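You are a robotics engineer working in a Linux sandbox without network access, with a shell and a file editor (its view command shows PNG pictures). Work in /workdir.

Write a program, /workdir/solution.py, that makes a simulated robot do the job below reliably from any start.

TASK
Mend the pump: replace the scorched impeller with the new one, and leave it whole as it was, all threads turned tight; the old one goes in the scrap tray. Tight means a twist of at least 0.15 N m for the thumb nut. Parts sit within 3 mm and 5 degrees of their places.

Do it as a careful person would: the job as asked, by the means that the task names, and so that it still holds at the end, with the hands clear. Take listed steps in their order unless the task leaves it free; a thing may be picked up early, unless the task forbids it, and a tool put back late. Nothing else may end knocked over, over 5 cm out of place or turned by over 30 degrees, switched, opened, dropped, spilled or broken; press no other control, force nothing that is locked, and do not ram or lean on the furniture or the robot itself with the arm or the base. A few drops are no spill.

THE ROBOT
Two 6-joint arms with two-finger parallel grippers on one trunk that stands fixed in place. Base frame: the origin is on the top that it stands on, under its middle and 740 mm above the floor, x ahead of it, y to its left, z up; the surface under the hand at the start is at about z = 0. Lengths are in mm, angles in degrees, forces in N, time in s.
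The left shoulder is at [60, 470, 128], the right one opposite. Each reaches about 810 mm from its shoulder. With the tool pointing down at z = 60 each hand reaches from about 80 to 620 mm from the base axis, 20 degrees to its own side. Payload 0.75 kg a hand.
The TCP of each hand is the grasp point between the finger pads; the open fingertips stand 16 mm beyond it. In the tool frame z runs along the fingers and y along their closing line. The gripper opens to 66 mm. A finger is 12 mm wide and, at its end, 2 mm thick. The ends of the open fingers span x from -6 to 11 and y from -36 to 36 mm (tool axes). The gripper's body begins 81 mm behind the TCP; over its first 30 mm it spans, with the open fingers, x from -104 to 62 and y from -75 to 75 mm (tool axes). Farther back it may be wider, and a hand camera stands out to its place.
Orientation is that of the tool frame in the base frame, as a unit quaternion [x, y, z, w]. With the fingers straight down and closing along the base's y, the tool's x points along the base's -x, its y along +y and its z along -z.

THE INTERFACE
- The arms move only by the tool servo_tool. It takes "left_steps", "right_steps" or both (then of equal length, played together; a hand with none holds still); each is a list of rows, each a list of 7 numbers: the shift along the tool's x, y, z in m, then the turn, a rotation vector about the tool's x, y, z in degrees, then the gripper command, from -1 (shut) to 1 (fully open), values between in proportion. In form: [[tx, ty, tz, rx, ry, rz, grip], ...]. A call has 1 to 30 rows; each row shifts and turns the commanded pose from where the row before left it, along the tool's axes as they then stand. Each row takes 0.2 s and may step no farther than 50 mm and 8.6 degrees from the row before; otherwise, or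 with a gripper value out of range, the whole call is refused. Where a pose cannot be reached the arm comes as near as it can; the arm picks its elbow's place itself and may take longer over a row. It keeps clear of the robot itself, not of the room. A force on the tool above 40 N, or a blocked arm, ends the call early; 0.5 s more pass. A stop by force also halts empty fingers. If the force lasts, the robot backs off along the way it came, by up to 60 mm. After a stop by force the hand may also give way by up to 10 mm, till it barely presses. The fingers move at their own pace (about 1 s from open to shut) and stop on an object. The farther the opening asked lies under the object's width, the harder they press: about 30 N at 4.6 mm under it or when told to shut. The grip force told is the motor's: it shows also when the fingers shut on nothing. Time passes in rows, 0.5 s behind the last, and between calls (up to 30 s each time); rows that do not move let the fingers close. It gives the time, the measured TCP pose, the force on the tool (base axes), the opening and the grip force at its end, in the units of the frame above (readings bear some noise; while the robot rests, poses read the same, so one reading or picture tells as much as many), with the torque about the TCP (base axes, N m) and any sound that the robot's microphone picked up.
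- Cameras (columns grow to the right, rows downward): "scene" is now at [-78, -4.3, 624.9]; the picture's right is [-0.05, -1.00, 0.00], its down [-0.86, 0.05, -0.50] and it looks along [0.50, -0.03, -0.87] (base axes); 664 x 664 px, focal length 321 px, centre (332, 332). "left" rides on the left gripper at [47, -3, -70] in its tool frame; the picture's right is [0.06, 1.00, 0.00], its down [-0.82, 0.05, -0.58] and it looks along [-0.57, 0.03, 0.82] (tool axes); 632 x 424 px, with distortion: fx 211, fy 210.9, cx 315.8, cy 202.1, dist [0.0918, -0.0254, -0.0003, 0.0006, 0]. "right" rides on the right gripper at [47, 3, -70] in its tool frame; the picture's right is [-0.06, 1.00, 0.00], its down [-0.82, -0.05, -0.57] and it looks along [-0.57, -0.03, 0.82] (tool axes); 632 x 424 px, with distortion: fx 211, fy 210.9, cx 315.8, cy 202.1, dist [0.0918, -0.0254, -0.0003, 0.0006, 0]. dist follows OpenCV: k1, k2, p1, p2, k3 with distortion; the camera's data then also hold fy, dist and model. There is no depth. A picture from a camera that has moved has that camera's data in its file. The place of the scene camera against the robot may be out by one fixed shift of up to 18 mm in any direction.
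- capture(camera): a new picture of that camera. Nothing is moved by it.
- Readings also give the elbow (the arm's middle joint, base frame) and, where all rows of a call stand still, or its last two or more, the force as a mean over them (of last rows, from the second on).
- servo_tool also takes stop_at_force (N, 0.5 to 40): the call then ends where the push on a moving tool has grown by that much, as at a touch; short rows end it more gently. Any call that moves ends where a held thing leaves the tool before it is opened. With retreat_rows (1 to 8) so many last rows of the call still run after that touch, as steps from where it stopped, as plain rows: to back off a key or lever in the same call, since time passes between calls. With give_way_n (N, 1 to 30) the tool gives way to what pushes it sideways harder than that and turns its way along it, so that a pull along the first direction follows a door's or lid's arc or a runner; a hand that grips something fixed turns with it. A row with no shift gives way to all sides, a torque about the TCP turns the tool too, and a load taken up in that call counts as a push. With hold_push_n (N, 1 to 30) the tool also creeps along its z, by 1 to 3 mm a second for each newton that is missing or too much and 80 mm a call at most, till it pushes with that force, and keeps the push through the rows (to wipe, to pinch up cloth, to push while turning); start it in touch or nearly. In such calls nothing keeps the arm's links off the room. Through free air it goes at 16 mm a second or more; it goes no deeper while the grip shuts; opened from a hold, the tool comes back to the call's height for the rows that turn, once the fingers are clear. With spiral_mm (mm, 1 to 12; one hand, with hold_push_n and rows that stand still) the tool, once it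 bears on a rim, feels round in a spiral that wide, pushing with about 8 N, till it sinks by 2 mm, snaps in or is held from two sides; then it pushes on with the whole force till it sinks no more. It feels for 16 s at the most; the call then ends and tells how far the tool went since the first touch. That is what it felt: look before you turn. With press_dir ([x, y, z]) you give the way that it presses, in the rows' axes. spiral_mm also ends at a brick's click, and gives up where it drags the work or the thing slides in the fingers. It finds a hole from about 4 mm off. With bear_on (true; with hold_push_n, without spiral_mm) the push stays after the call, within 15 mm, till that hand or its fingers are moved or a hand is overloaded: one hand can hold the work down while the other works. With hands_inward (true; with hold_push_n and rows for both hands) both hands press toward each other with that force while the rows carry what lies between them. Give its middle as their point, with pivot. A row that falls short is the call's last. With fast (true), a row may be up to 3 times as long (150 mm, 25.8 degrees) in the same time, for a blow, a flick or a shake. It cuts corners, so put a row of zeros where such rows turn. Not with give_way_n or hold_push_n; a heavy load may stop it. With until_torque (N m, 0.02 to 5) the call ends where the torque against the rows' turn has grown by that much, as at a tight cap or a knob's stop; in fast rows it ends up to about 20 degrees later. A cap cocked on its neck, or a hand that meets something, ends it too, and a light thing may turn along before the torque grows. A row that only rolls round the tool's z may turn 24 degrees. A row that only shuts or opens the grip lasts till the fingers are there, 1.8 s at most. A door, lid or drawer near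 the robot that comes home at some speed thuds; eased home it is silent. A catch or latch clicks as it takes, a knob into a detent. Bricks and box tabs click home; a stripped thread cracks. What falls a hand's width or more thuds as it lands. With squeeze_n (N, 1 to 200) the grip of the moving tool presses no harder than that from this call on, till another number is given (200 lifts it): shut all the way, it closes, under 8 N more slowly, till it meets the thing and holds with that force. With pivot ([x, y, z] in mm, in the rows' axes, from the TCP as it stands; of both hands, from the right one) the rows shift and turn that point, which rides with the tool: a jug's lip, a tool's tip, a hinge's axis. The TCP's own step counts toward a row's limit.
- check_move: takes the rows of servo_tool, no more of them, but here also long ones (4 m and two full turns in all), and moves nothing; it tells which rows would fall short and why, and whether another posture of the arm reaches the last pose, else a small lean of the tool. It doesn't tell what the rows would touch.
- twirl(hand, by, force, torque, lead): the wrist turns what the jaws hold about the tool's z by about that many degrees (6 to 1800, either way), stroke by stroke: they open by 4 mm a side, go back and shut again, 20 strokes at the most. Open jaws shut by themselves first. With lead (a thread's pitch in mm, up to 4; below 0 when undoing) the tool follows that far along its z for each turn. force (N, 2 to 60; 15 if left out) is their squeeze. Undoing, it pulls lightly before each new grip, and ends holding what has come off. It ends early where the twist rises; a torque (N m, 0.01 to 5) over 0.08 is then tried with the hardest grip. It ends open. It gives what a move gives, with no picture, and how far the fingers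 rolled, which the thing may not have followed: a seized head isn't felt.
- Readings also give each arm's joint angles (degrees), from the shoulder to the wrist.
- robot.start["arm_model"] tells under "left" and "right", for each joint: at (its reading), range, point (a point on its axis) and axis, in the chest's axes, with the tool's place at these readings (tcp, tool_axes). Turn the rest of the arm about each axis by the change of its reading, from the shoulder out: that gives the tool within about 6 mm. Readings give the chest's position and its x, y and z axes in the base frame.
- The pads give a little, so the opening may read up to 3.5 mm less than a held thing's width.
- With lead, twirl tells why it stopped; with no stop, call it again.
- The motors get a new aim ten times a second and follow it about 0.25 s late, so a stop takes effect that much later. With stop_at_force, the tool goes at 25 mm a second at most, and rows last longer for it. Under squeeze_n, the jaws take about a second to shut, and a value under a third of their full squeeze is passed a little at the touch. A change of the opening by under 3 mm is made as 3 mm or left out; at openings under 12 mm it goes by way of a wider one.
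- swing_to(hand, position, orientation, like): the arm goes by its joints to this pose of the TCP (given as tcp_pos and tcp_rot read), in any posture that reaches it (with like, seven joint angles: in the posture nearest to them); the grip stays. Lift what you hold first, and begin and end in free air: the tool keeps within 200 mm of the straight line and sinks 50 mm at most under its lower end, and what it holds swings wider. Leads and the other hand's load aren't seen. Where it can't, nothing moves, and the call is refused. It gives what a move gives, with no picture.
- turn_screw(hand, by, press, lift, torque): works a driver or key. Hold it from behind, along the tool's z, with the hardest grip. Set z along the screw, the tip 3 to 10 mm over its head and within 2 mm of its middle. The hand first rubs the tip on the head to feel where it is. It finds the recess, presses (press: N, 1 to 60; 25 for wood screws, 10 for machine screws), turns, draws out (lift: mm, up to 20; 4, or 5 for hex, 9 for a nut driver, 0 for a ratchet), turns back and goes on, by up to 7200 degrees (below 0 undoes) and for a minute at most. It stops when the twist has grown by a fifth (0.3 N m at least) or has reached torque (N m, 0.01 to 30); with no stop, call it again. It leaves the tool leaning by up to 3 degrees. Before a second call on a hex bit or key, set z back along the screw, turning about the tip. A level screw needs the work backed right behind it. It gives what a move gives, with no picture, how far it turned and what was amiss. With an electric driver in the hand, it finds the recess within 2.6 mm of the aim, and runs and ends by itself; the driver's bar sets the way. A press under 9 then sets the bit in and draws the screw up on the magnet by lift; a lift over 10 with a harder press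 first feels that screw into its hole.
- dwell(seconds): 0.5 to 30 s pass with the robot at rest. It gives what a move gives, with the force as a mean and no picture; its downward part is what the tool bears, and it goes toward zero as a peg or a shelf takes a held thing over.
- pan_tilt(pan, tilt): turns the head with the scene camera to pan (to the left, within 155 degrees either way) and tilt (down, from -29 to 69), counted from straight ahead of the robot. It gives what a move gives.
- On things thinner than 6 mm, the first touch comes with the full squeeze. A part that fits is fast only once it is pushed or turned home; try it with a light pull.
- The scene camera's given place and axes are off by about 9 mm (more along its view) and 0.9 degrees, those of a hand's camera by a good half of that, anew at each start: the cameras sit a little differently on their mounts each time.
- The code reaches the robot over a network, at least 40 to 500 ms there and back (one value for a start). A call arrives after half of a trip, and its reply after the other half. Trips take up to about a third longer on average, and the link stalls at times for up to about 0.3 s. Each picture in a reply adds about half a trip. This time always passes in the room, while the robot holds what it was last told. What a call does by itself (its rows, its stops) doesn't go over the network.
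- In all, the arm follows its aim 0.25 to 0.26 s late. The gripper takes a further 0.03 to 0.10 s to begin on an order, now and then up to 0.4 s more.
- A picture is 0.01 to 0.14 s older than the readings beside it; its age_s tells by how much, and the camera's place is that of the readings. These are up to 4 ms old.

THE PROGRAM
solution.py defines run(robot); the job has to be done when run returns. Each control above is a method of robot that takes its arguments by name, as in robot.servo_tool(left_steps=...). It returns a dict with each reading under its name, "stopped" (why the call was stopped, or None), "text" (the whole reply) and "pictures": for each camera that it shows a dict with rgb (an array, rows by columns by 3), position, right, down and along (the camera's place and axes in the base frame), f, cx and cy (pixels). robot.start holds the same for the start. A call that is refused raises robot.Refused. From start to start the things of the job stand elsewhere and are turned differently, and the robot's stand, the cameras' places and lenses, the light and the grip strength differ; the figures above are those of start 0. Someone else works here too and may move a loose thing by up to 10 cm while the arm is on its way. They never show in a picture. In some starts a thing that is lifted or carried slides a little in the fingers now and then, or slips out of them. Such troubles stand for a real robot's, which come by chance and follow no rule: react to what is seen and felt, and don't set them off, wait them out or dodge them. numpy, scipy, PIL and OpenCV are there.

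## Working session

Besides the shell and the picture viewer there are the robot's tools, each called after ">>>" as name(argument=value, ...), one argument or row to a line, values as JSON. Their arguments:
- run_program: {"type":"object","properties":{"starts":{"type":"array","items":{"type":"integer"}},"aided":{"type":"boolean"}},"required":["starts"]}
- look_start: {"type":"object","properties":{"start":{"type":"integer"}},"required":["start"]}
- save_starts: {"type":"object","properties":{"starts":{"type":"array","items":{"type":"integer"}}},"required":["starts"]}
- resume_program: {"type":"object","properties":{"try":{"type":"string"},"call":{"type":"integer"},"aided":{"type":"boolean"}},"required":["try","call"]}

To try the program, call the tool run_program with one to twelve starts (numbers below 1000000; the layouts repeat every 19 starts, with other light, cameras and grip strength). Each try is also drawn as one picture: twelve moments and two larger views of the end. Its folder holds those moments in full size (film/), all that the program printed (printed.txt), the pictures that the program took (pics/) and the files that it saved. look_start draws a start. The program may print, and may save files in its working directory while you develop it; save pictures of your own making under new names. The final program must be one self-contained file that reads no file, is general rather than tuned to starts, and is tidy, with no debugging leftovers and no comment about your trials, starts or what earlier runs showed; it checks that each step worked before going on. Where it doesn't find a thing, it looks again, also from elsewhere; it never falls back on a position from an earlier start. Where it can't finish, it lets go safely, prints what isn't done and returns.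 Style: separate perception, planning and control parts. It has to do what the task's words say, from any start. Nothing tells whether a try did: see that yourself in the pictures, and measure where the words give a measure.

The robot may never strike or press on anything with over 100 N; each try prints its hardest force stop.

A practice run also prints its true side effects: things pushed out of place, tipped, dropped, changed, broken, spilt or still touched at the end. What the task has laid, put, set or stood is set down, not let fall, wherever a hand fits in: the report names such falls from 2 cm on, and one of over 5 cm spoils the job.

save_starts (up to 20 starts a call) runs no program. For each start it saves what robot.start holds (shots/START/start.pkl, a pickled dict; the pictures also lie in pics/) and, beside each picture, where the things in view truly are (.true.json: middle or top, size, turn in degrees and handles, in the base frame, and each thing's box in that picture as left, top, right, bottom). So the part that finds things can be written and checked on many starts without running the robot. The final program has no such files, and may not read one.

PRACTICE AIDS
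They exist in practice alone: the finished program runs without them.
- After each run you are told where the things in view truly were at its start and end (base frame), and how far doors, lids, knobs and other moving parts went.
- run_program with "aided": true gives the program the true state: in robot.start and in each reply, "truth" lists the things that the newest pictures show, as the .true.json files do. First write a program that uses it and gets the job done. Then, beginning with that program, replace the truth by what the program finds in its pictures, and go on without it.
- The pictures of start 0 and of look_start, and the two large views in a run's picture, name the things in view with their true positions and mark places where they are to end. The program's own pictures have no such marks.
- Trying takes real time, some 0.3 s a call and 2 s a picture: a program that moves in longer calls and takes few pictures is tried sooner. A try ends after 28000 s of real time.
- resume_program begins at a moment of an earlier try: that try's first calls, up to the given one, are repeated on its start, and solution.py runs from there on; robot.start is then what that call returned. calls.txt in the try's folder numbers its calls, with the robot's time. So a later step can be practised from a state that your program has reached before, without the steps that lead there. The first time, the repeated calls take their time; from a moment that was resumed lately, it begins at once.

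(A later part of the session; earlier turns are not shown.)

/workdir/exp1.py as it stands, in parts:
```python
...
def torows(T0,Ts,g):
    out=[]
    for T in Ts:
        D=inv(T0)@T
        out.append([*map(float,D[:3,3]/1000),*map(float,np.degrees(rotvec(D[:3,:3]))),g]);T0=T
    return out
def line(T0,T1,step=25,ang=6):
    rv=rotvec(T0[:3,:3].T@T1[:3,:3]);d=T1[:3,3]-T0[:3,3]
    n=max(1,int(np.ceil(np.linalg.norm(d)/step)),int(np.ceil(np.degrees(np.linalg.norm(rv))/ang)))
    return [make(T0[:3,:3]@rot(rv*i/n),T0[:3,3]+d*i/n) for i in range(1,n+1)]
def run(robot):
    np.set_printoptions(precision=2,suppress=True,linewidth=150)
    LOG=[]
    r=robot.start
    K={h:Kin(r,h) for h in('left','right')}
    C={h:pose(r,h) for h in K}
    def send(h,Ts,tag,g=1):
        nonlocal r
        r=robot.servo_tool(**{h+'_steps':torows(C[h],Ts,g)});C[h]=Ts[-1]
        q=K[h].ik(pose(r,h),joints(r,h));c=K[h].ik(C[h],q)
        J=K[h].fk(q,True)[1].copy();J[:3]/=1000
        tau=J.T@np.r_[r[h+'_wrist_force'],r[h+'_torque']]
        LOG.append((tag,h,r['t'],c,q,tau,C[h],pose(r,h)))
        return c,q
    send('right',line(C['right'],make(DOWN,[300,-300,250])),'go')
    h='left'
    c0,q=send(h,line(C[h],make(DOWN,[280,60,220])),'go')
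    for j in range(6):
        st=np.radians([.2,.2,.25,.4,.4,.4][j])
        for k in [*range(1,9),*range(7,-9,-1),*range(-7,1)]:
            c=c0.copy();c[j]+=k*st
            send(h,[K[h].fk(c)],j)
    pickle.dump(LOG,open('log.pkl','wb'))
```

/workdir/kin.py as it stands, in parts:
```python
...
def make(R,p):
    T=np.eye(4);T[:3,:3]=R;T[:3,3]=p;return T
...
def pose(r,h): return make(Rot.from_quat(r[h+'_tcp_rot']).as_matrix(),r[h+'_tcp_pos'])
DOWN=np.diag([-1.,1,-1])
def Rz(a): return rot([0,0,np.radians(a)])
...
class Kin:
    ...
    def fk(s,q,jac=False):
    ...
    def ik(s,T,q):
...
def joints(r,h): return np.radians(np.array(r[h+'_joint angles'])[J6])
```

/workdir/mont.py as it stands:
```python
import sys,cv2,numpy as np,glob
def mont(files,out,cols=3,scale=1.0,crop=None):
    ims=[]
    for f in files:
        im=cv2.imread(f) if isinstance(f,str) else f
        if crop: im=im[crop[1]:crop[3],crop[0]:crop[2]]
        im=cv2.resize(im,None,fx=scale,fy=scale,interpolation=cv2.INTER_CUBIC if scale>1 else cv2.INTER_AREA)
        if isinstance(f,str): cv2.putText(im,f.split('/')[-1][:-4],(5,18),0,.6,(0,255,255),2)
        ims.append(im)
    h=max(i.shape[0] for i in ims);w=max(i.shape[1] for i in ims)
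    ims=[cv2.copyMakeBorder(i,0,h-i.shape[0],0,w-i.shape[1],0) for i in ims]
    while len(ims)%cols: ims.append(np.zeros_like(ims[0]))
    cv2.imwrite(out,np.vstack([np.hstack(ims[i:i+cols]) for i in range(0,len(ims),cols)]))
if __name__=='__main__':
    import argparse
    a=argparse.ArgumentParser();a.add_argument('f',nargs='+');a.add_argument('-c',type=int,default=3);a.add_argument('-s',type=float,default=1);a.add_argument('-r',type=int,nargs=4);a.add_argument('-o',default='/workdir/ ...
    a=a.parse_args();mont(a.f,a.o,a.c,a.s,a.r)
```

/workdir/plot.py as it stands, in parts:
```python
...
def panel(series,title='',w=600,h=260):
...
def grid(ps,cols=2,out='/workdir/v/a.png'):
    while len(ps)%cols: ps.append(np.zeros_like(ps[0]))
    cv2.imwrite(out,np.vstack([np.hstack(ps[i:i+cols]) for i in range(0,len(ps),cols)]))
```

View /workdir/v/a.png

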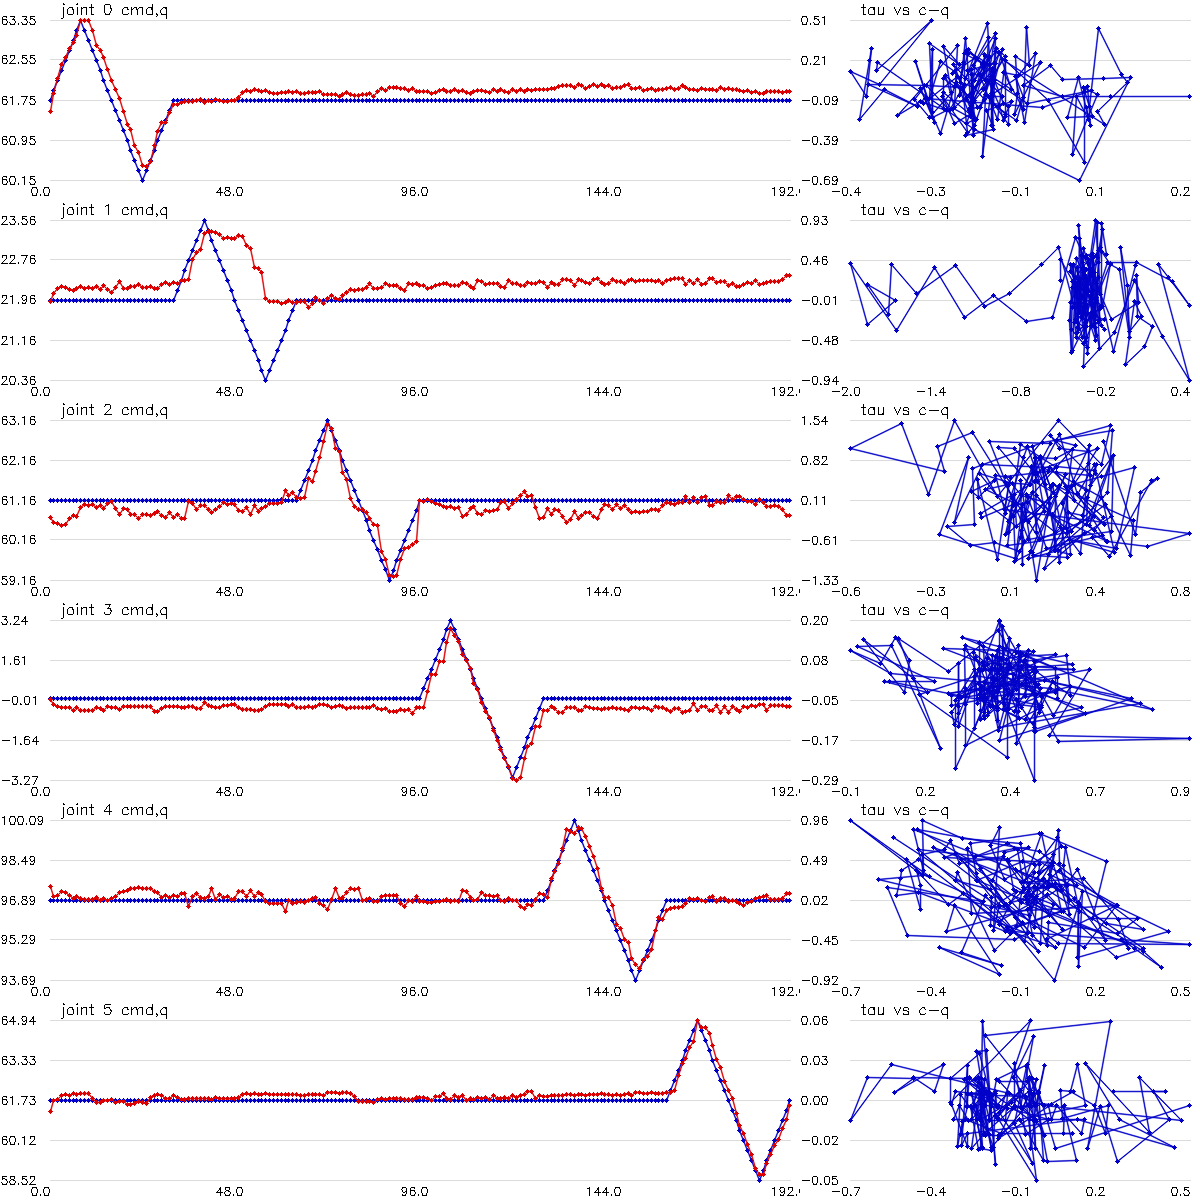

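```bash
cd /workdir; python3 -c "
import pickle,numpy as np
from plot import *
L=pickle.load(open('runs/004_start0/log.pkl','rb'))[1:]
c=np.degrees([l[3] for l in L]);q=np.degrees([l[4] for l in L]);tau=np.array([l[5] for l in L])
e=np.array([l[7][:3,3]-l[6][:3,3] for l in L])
ps=[panel([e[:,0],e[:,1],e[:,2]],'err xyz',w=1400)]
for j in (0,1,2,4):
    ps.append(panel([(c-q)[:,j],tau[:,j]],f'joint {j} cmd-q, tau',w=1400,h=200))
grid(ps,1)
"
```

```text
(no output)
```

View /workdir/v/a.png

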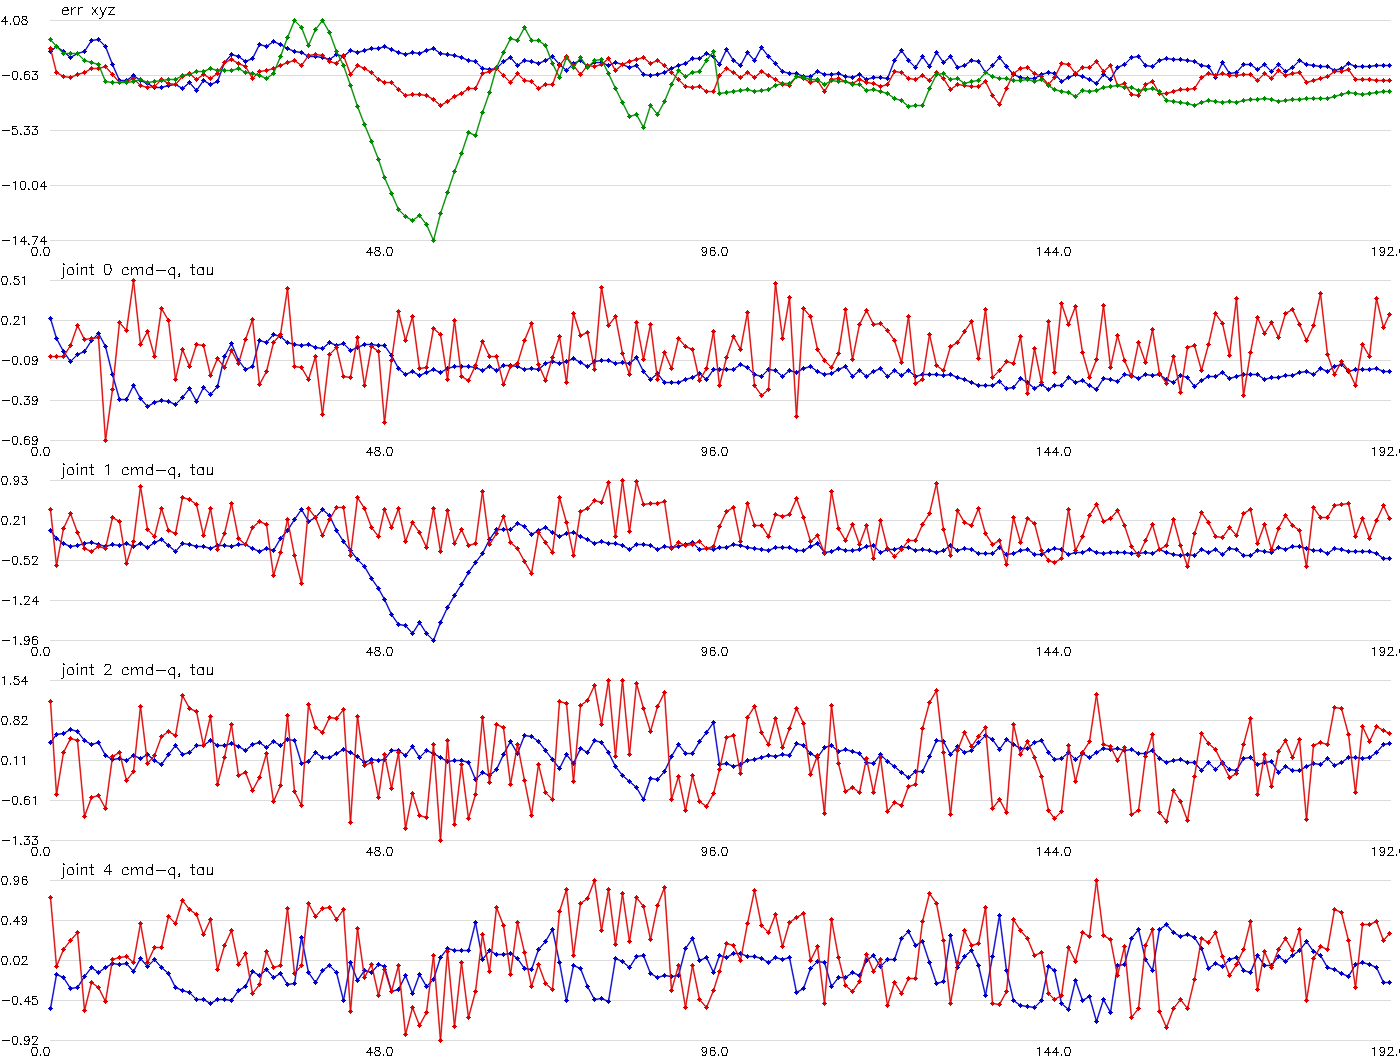

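```bash
cd /workdir; python3 - <<'EOF'
s=open('exp1.py').read()
i=s.index("    for j in range(6):")
s=s[:i]+'''    T0=C[h]
    def show(tag):
        l=LOG[-1];print(tag,l[2],'err',l[7][:3,3]-l[6][:3,3],'c-q',np.degrees(l[3]-l[4]),'tau',l[5][:5])
    def dwell(s):
        nonlocal r
        r=robot.dwell(seconds=s)
        q=K[h].ik(pose(r,h),joints(r,h));c=K[h].ik(C[h],q)
        J=K[h].fk(q,True)[1].copy();J[:3]/=1000
        tau=J.T@np.r_[r[h+'_wrist_force'],r[h+'_torque']]
        LOG.append(('dwell',h,r['t'],c,q,tau,C[h],pose(r,h)));show('  dwell')
    show('start');dwell(.5);dwell(2);dwell(10)
    for d,n in (([0,0,10],1),([0,0,-10],1),([0,0,10],10),([0,0,-10],10),([0,10,0],1),([0,-10,0],1),([0,10,0],10),([0,-10,0],10),([0,0,2],10),([0,0,-2],10),([0,0,.2],10),([0,0,-.2],10),([0,0,.002],10),([0,0,-.002],10),([0,0,.002],30),([0,0,-.002],30)):
        Ts=[make(C[h][:3,:3],C[h][:3,3]+np.array(d)*i/n) for i in range(1,n+1)]
        send(h,Ts,'m');show(f'move {d} {n}')
        dwell(2)
        send(h,[C[h]]*10,'z');show('  zeros')
    pickle.dump(LOG,open('log.pkl','wb'))
'''
open('exp2.py','w').write(s)
EOF
cat kin.py exp2.py > solution.py
```

```text
(no output)
```

>>> run_program(
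  starts=[0],
)

```text
start 0: the program ran to its end; ended at 144 s after 53 calls; force stops 0; side effects: none; picture: runs/005_start0/film.png
truly, at the start (base frame, mm): pump housing middle [273.0, 20.0, 113.0], turned -90.0 degrees; new impeller middle [230.0, 237.0, 20.0], turned 24.0 degrees; thumb nut middle [327.0, 20.0, 118.0], turned -90.0 degrees; thumb nut middle [259.0, 64.0, 118.0], turned -90.0 degrees; thumb nut middle [259.0, -23.0, 118.0], turned -90.0 degrees; scorched impeller middle [279.0, 20.0, 98.0], turned -90.0 degrees; pump scrap top [281.0, -195.0, 15.0], turned -90.0 degrees; pump motor middle [280.0, 20.0, 67.0], turned -90.0 degrees; scrap tray middle [281.0, -195.0, 25.0], turned -90.0 degrees; pump job board middle [341.0, 20.0, 17.0], turned -90.0 degrees; pump leaflet middle [611.0, -250.0, 133.0], turned -90.0 degrees
truly, at the end (base frame, mm): pump housing middle [273.0, 20.0, 113.0], turned -90.0 degrees; new impeller middle [230.0, 237.0, 20.0], turned 24.0 degrees; thumb nut middle [327.0, 20.0, 118.0], turned -90.0 degrees; thumb nut middle [259.0, 64.0, 118.0], turned -90.0 degrees; thumb nut middle [259.0, -23.0, 118.0], turned -90.0 degrees; pump scrap top [281.0, -195.0, 15.0], turned -90.0 degrees; pump motor middle [280.0, 20.0, 67.0], turned -90.0 degrees; pump job board middle [341.0, 20.0, 17.0], turned -90.0 degrees; scrap tray middle [281.0, -195.0, 25.0], turned -90.0 degrees; pump leaflet middle [611.0, -250.0, 133.0], turned -90.0 degrees
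[-0.08  0.18  0.01  0.41  0.03  0.2 ] tau [-0.44 -0.01  0.68 -0.18  0.57]
move [0, 0, -2] 10 84.0 err [0.6 0.4 3.2] c-q [-0.04  0.06  0.53  0.31 -0.42  0.23] tau [ 0.06 -0.77 -0.62 -0.02 -0.05]
  dwell 86.5 err [0.5 0.5 2.4] c-q [-0.07  0.03  0.41  0.36 -0.38  0.2 ] tau [-0.08 -0.25 -0.2  -0.06  0.03]
  zeros 89.2 err [0.3 0.4 1.9] c-q [-0.1   0.05  0.29  0.36 -0.28  0.18] tau [-0.02 -0.32 -0.22 -0.03  0.02]
move [0, 0, 0.2] 10 91.7 err [0.3 0.4 1.7] c-q [-0.1   0.05  0.24  0.36 -0.23  0.18] tau [0.17 0.13 0.07 0.07 0.04]
  dwell 94.3 err [0.2 0.3 1.3] c-q [-0.14 -0.03  0.3   0.41 -0.31  0.14] tau [-0.31  0.49  0.35 -0.15  0.09]
  zeros 96.9 err [0.2 0.1 0.8] c-q [-0.15 -0.06  0.24  0.41 -0.23  0.13] tau [-0.2  -0.1   0.03 -0.09  0.14]
move [0, 0, -0.2] 10 99.5 err [0.1 0.  0.8] c-q [-0.12 -0.11  0.33  0.31 -0.31  0.15] tau [-0.2  -0.06  0.2  -0.1   0.24]
  dwell 102.1 err [0.1 0.  0.5] c-q [-0.12 -0.11  0.26  0.31 -0.25  0.15] tau [ 0.08 -0.24  0.04  0.04  0.22]
  zeros 104.7 err [-0.2 -0.2  0.2] c-q [-0.17 -0.1   0.2   0.31 -0.19  0.1 ] tau [ 0.45 -0.19  0.04  0.16  0.15]
move [0, 0, 0.002] 10 107.3 err [-0.2 -0.3 -0. ] c-q [-0.17 -0.12  0.19  0.31 -0.16  0.09] tau [ 0.07 -0.33 -0.23  0.05  0.01]
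  dwell 109.8 err [-0.2 -0.3 -0.2] c-q [-0.17 -0.11  0.14  0.31 -0.12  0.09] tau [-0.02 -0.02  0.06 -0.    0.07]
  zeros 112.4 err [-0.2 -0.4 -0.3] c-q [-0.18 -0.13  0.15  0.31 -0.11  0.09] tau [0.04 0.26 0.21 0.   0.07]
move [0, 0, -0.002] 10 115.0 err [ 0.  -0.4 -0.2] c-q [-0.18 -0.24  0.34  0.37 -0.29  0.09] tau [-0.09  0.2   0.27 -0.05  0.12]
  dwell 117.7 err [ 0.  -0.5 -0.3] c-q [-0.19 -0.26  0.35  0.37 -0.28  0.09] tau [ 0.14 -0.15  0.05  0.05  0.11]
  zeros 120.2 err [-0.1 -0.5 -0.4] c-q [-0.2  -0.25  0.31  0.37 -0.26  0.08] tau [-0.03  0.28  0.28 -0.01  0.09]
move [0, 0, 0.002] 30 126.8 err [-0.1 -0.6 -0.7] c-q [-0.2  -0.26  0.27  0.37 -0.21  0.07] tau [ 0.22 -0.04  0.13  0.06  0.16]
  dwell 129.4 err [-0.1 -0.6 -0.8] c-q [-0.2  -0.26  0.25  0.37 -0.19  0.07] tau [-0.07 -0.08  0.01 -0.04  0.05]
  zeros 132.0 err [-0.1 -0.7 -0.8] c-q [-0.21 -0.28  0.28  0.37 -0.2   0.07] tau [-0.39  0.13  0.11 -0.18  0.03]
move [0, 0, -0.002] 30 138.6 err [-0.1 -0.7 -1. ] c-q [-0.21 -0.27  0.24  0.37 -0.16  0.07] tau [ 0.05  0.24 -0.17  0.03 -0.31]
  dwell 141.2 err [-0.1 -0.7 -1.1] c-q [-0.21 -0.27  0.21  0.37 -0.14  0.07] tau [-0.21 -0.05  0.03 -0.1   0.04]
  zeros 143.8 err [-0.1 -0.8 -1.1] c-q [-0.21 -0.29  0.25  0.37 -0.15  0.06] tau [-0.14 -0.   -0.09 -0.06 -0.08]
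```

```bash
cd /workdir; cat runs/005_start0/printed.txt | head -22
```

```text
start 4.2 err [1.4 1.6 2.4] c-q [ 0.22  0.02  0.43  0.06 -0.55  0.46] tau [-0.07  0.39  1.16  0.01  0.75]
  dwell 5.3 err [2.  0.5 1.9] c-q [ 0.14 -0.17  0.64  0.26 -0.46  0.4 ] tau [-0.11 -0.25  0.15  0.01  0.34]
  dwell 7.9 err [2.  0.  1.6] c-q [ 0.06 -0.23  0.66  0.36 -0.37  0.22] tau [-0.05 -0.11 -0.08  0.01  0.03]
  dwell 18.4 err [ 1.7 -0.3  0.6] c-q [ 0.01 -0.23  0.47  0.36 -0.18  0.29] tau [ 0.12 -0.34 -0.17  0.06  0.08]
move [0, 0, 10] 1 19.2 err [ 1.2 -0.1 -0.3] c-q [-0.01 -0.01 -0.04  0.31  0.22  0.16] tau [-0.07  0.69  1.22  0.01  0.68]
  dwell 21.8 err [ 0.9 -0.2  0.1] c-q [-0.04 -0.01  0.04  0.31  0.14  0.23] tau [0.21 0.41 0.84 0.1  0.47]
  zeros 24.4 err [ 0.9 -0.5  0.4] c-q [-0.04 -0.    0.08  0.25  0.19  0.23] tau [-0.05  0.44  1.05 -0.03  0.66]
move [0, 0, -10] 1 25.2 err [ 1.6 -1.5  1.8] c-q [-0.04 -0.42  1.01  0.31 -0.42  0.11] tau [ 0.   -1.02 -1.18 -0.03 -0.42]
  dwell 27.8 err [ 1.2 -1.3  1.1] c-q [-0.1  -0.4   0.84  0.36 -0.37  0.18] tau [ 0.05 -0.57 -0.76  0.07 -0.3 ]
  zeros 30.4 err [ 1.  -1.3  0.6] c-q [-0.12 -0.36  0.68  0.36 -0.26  0.15] tau [-0.21  0.17 -0.28 -0.07 -0.32]
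move [0, 0, 10] 10 33.0 err [ 0.   0.3 -5. ] c-q [-0.12 -0.05 -0.89  0.32  0.59  0.16] tau [-0.08  0.03  0.67 -0.05  0.5 ]
  dwell 35.6 err [-0.1  0.1 -4.2] c-q [-0.18 -0.06 -0.71  0.42  0.48  0.11] tau [0.09 0.9  1.05 0.   0.4 ]
  zeros 38.2 err [-0.1 -0.1 -3.7] c-q [-0.17 -0.04 -0.65  0.37  0.5   0.11] tau [-0.23  0.46  0.63 -0.1   0.25]
move [0, 0, -10] 10 40.8 err [ 0.7 -1.7  1.4] c-q [-0.18 -0.44  0.95  0.36 -0.45  0.1 ] tau [ 0.29 -0.93 -1.04  0.1  -0.36]
  dwell 43.4 err [ 0.9 -1.3  0.8] c-q [-0.13 -0.35  0.71  0.36 -0.29  0.14] tau [ 0.07 -1.04 -1.    0.   -0.26]
  zeros 46.0 err [ 0.9 -1.2  0.4] c-q [-0.15 -0.41  0.71  0.41 -0.35  0.13] tau [-0.45 -0.31 -0.18 -0.18  0.05]
move [0, 10, 0] 1 46.8 err [  1.4  -4.5 -10.3] c-q [-0.25 -1.9   0.94  0.31 -0.32  0.01] tau [ 0.01 -0.39 -1.27 -0.04 -0.82]
  dwell 49.4 err [ 1.2 -3.8 -9.9] c-q [-0.21 -1.66  0.65  0.25 -0.16 -0.07] tau [-0.06 -0.26 -1.21  0.01 -0.85]
  zeros 52.0 err [ 1.3 -3.5 -9.7] c-q [-0.18 -1.61  0.61  0.25 -0.17 -0.04] tau [ 0.02 -0.41 -1.12  0.01 -0.7 ]
move [0, -10, 0] 1 52.8 err [1.6 1.8 1.4] c-q [ 0.13  0.43 -0.4   0.35  0.29  0.28] tau [0.11 0.7  1.41 0.03 0.8 ]
  dwell 55.3 err [1.6 1.3 2. ] c-q [ 0.12  0.39 -0.22  0.3   0.25  0.39] tau [-0.17  0.47  1.13 -0.11  0.71]
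  zeros 57.9 err [1.6 1.  2.2] c-q [ 0.11  0.32 -0.08  0.3   0.18  0.37] tau [0.02 0.45 1.01 0.   0.59]
```

```bash
cd /workdir; python3 - <<'EOF'
s=open('exp1.py').read()
i=s.index("def run(")
open('base.py','w').write(s[:i]+'''
class Bot:
    def __init__(s,robot):
        s.robot=robot;s.r=robot.start;s.LOG=[]
        import os
        s.K={h:Kin(s.r,h) for h in('left','right')}
        s.C={h:pose(s.r,h) for h in s.K};s.g={h:1. for h in s.K}
    def go(s,h,T,g=None,**k):
        if g is not None: s.g[h]=g
        Ts=line(s.C[h],T)
        for i in range(0,len(Ts),30):
            s.r=s.robot.servo_tool(**{h+'_steps':torows(s.C[h],Ts[i:i+30],s.g[h])},**k);s.C[h]=Ts[i:i+30][-1]
            if s.r['stopped']: print('stopped',s.r['stopped'])
    def cap(s,h,tag=''):
        q=s.robot.capture(camera=h);s.LOG.append(dict(h=h,tag=tag,r={k:v for k,v in s.r.items() if k!='pictures'},pic=q['pictures'][h],truth=q.get('truth'),C=s.C.get(h)))
        return q['pictures'][h]
    def save(s): pickle.dump(s.LOG,open('log.pkl','wb'))
''')
EOF
cat > exp3.py <<'EOF'
def run(robot):
    b=Bot(robot)
    b.go('right',make(DOWN,[280,-330,250]))
    h='left'
    b.go(h,make(DOWN,[280,40,220]))
    for g in (1,.5,0,-.3,-.6,-1,1):
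        b.go(h,b.C[h],g);b.go(h,b.C[h],g);b.cap(h,'gap')
    for a in (0,-30,-60,-90,-120,-150,-180,-150,-120,-90,-60,-30,0,30,60,90,60,30,0):
        b.go(h,make(Rz(a)@DOWN,[280,20,195]));b.go(h,b.C[h]);b.cap(h,'roll')
    for p in ([300,20,185],[280,50,185],[260,20,185],[280,-10,185],[259,64,185],[259,64,170]):
        b.go(h,make(DOWN,p));b.go(h,b.C[h]);b.cap(h,'pos')
    b.go(h,make(DOWN,[280,150,200]))
    # side views
    R=Rz(-90)@DOWN
    for tilt,p in ((0,[280,110,140]),(0,[280,130,110]),(0,[280,140,80]),(0,[230,140,90]),(0,[330,130,100])):
        b.go(h,make(R,p));b.go(h,b.C[h]);b.cap(h,'side')
    b.go(h,make(R,[280,200,200]))
    b.go(h,make(DOWN,[280,330,250]))
    h='right'
    b.go(h,make(DOWN,[280,-20,200]))
    for g in (1,.5,0,-.3,-.6,-1,1):
        b.go(h,b.C[h],g);b.go(h,b.C[h],g);b.cap(h,'gap')
    for a in (0,30,60,90,120,150,180,150,120,90,60,30,0,-30,-60,-90,-60,-30,0):
        b.go(h,make(Rz(a)@DOWN,[280,0,195]));b.go(h,b.C[h]);b.cap(h,'roll')
    b.save()
EOF
cat kin.py base.py exp3.py > solution.py
```

```text
(no output)
```

>>> run_program(
  starts=[0],
  aided=true,
)

```text
start 0: the program ran to its end; ended at 166 s after 195 calls; force stops 0; side effects: none; picture: runs/006_start0/film.png
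truly, at the start (base frame, mm): pump housing middle [273.0, 20.0, 113.0], turned -90.0 degrees; new impeller middle [230.0, 237.0, 20.0], turned 24.0 degrees; thumb nut middle [327.0, 20.0, 118.0], turned -90.0 degrees; thumb nut middle [259.0, 64.0, 118.0], turned -90.0 degrees; thumb nut middle [259.0, -23.0, 118.0], turned -90.0 degrees; scorched impeller middle [279.0, 20.0, 98.0], turned -90.0 degrees; pump scrap top [281.0, -195.0, 15.0], turned -90.0 degrees; pump motor middle [280.0, 20.0, 67.0], turned -90.0 degrees; scrap tray middle [281.0, -195.0, 25.0], turned -90.0 degrees; pump job board middle [341.0, 20.0, 17.0], turned -90.0 degrees; pump leaflet middle [611.0, -250.0, 133.0], turned -90.0 degrees
truly, at the end (base frame, mm): pump housing middle [273.0, 20.0, 113.0], turned -90.0 degrees; new impeller middle [230.0, 237.0, 20.0], turned 24.0 degrees; thumb nut middle [327.0, 20.0, 118.0], turned -90.0 degrees; thumb nut middle [259.0, 64.0, 118.0], turned -90.0 degrees; thumb nut middle [259.0, -23.0, 118.0], turned -90.0 degrees; scorched impeller middle [279.0, 20.0, 98.0], turned -90.0 degrees; pump scrap top [281.0, -195.0, 15.0], turned -90.0 degrees; pump motor middle [280.0, 20.0, 67.0], turned -90.0 degrees; pump job board middle [341.0, 20.0, 17.0], turned -90.0 degrees; scrap tray middle [281.0, -195.0, 25.0], turned -90.0 degrees; pump leaflet middle [611.0, -250.0, 133.0], turned -90.0 degrees
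```

```bash
cd /workdir; cat > logview.py <<'EOF'
import pickle,sys,cv2,numpy as np
from mont import mont
def load(run):
    import glob
    return pickle.load(open(glob.glob(f'/workdir/runs/{int(run):03d}_*/log.pkl')[0],'rb'))
def view(L,idx,cols=3,scale=1,crop=None,out='/workdir/v/a.png'):
    ims=[]
    for i in idx:
        im=L[i]['pic']['rgb'][:,:,::-1].copy()
        if crop: im=im[crop[1]:crop[3],crop[0]:crop[2]]
        im=cv2.resize(im,None,fx=scale,fy=scale,interpolation=cv2.INTER_CUBIC if scale>1 else cv2.INTER_AREA)
        cv2.putText(im,f"{i} {L[i]['tag']}",(3,14),0,.5,(0,255,255),1);ims.append(im)
    mont(ims,out,cols)
if __name__=='__main__':
    import argparse
    a=argparse.ArgumentParser();a.add_argument('run');a.add_argument('i',nargs='*',type=int);a.add_argument('-c',type=int,default=3);a.add_argument('-s',type=float,default=1);a.add_argument('-r',type=int,nargs=4)
    a=a.parse_args();L=load(a.run)
    view(L,a.i or range(len(L)),a.c,a.s,a.r)
EOF
python3 logview.py 6 31 32 33 34 35 36 -c 2 -s 2.2 -r 130 0 500 220
```

```text
(no output)
```

View /workdir/v/a.png

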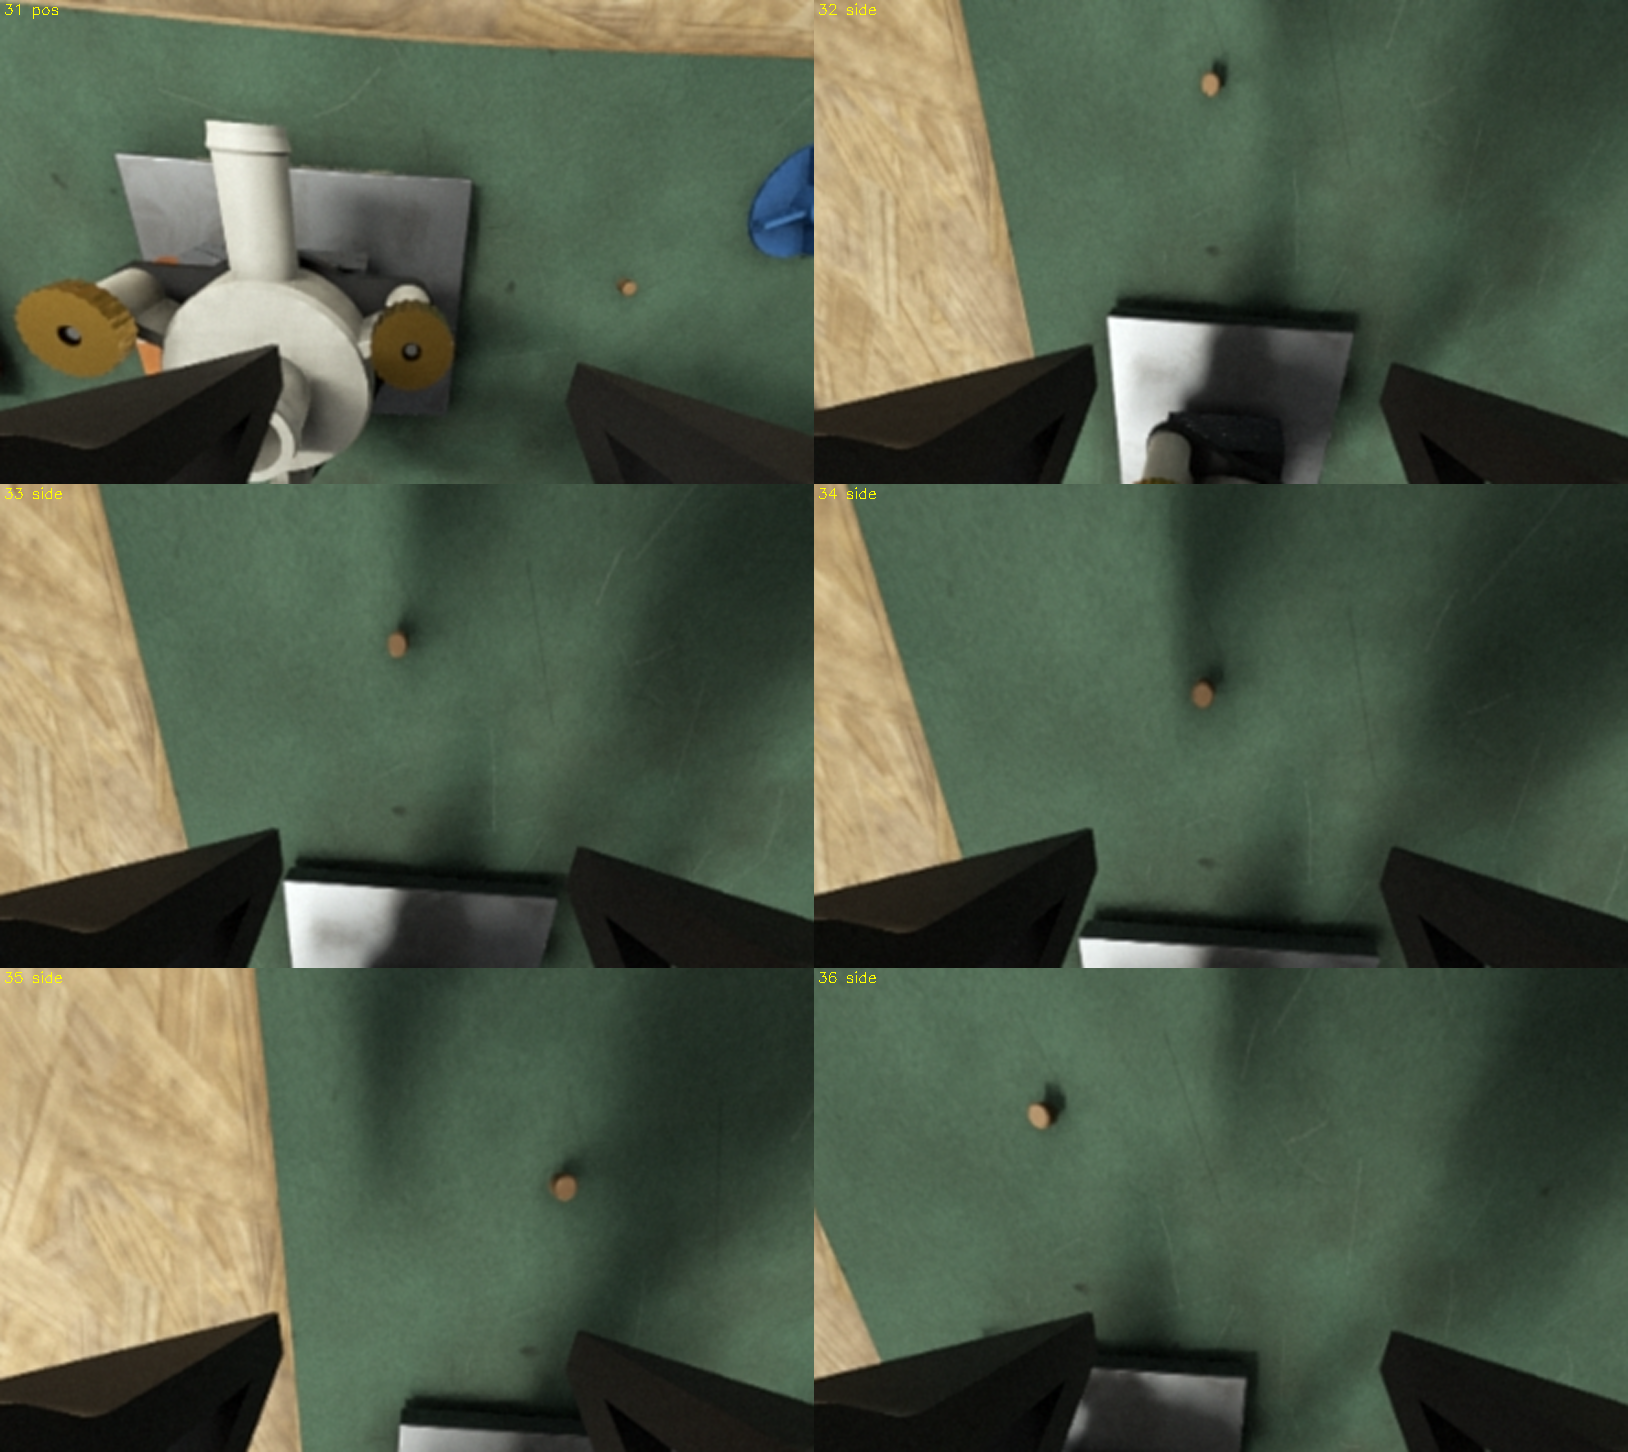

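```bash
cd /workdir; python3 logview.py 6 32 33 34 35 -c 4 -s 2.2 -r 220 160 420 424; cp v/a.png v/b.png; python3 logview.py 6 7 9 10 13 22 26 -c 3 -s 2.4 -r 200 0 440 230
```

```text
(no output)
```

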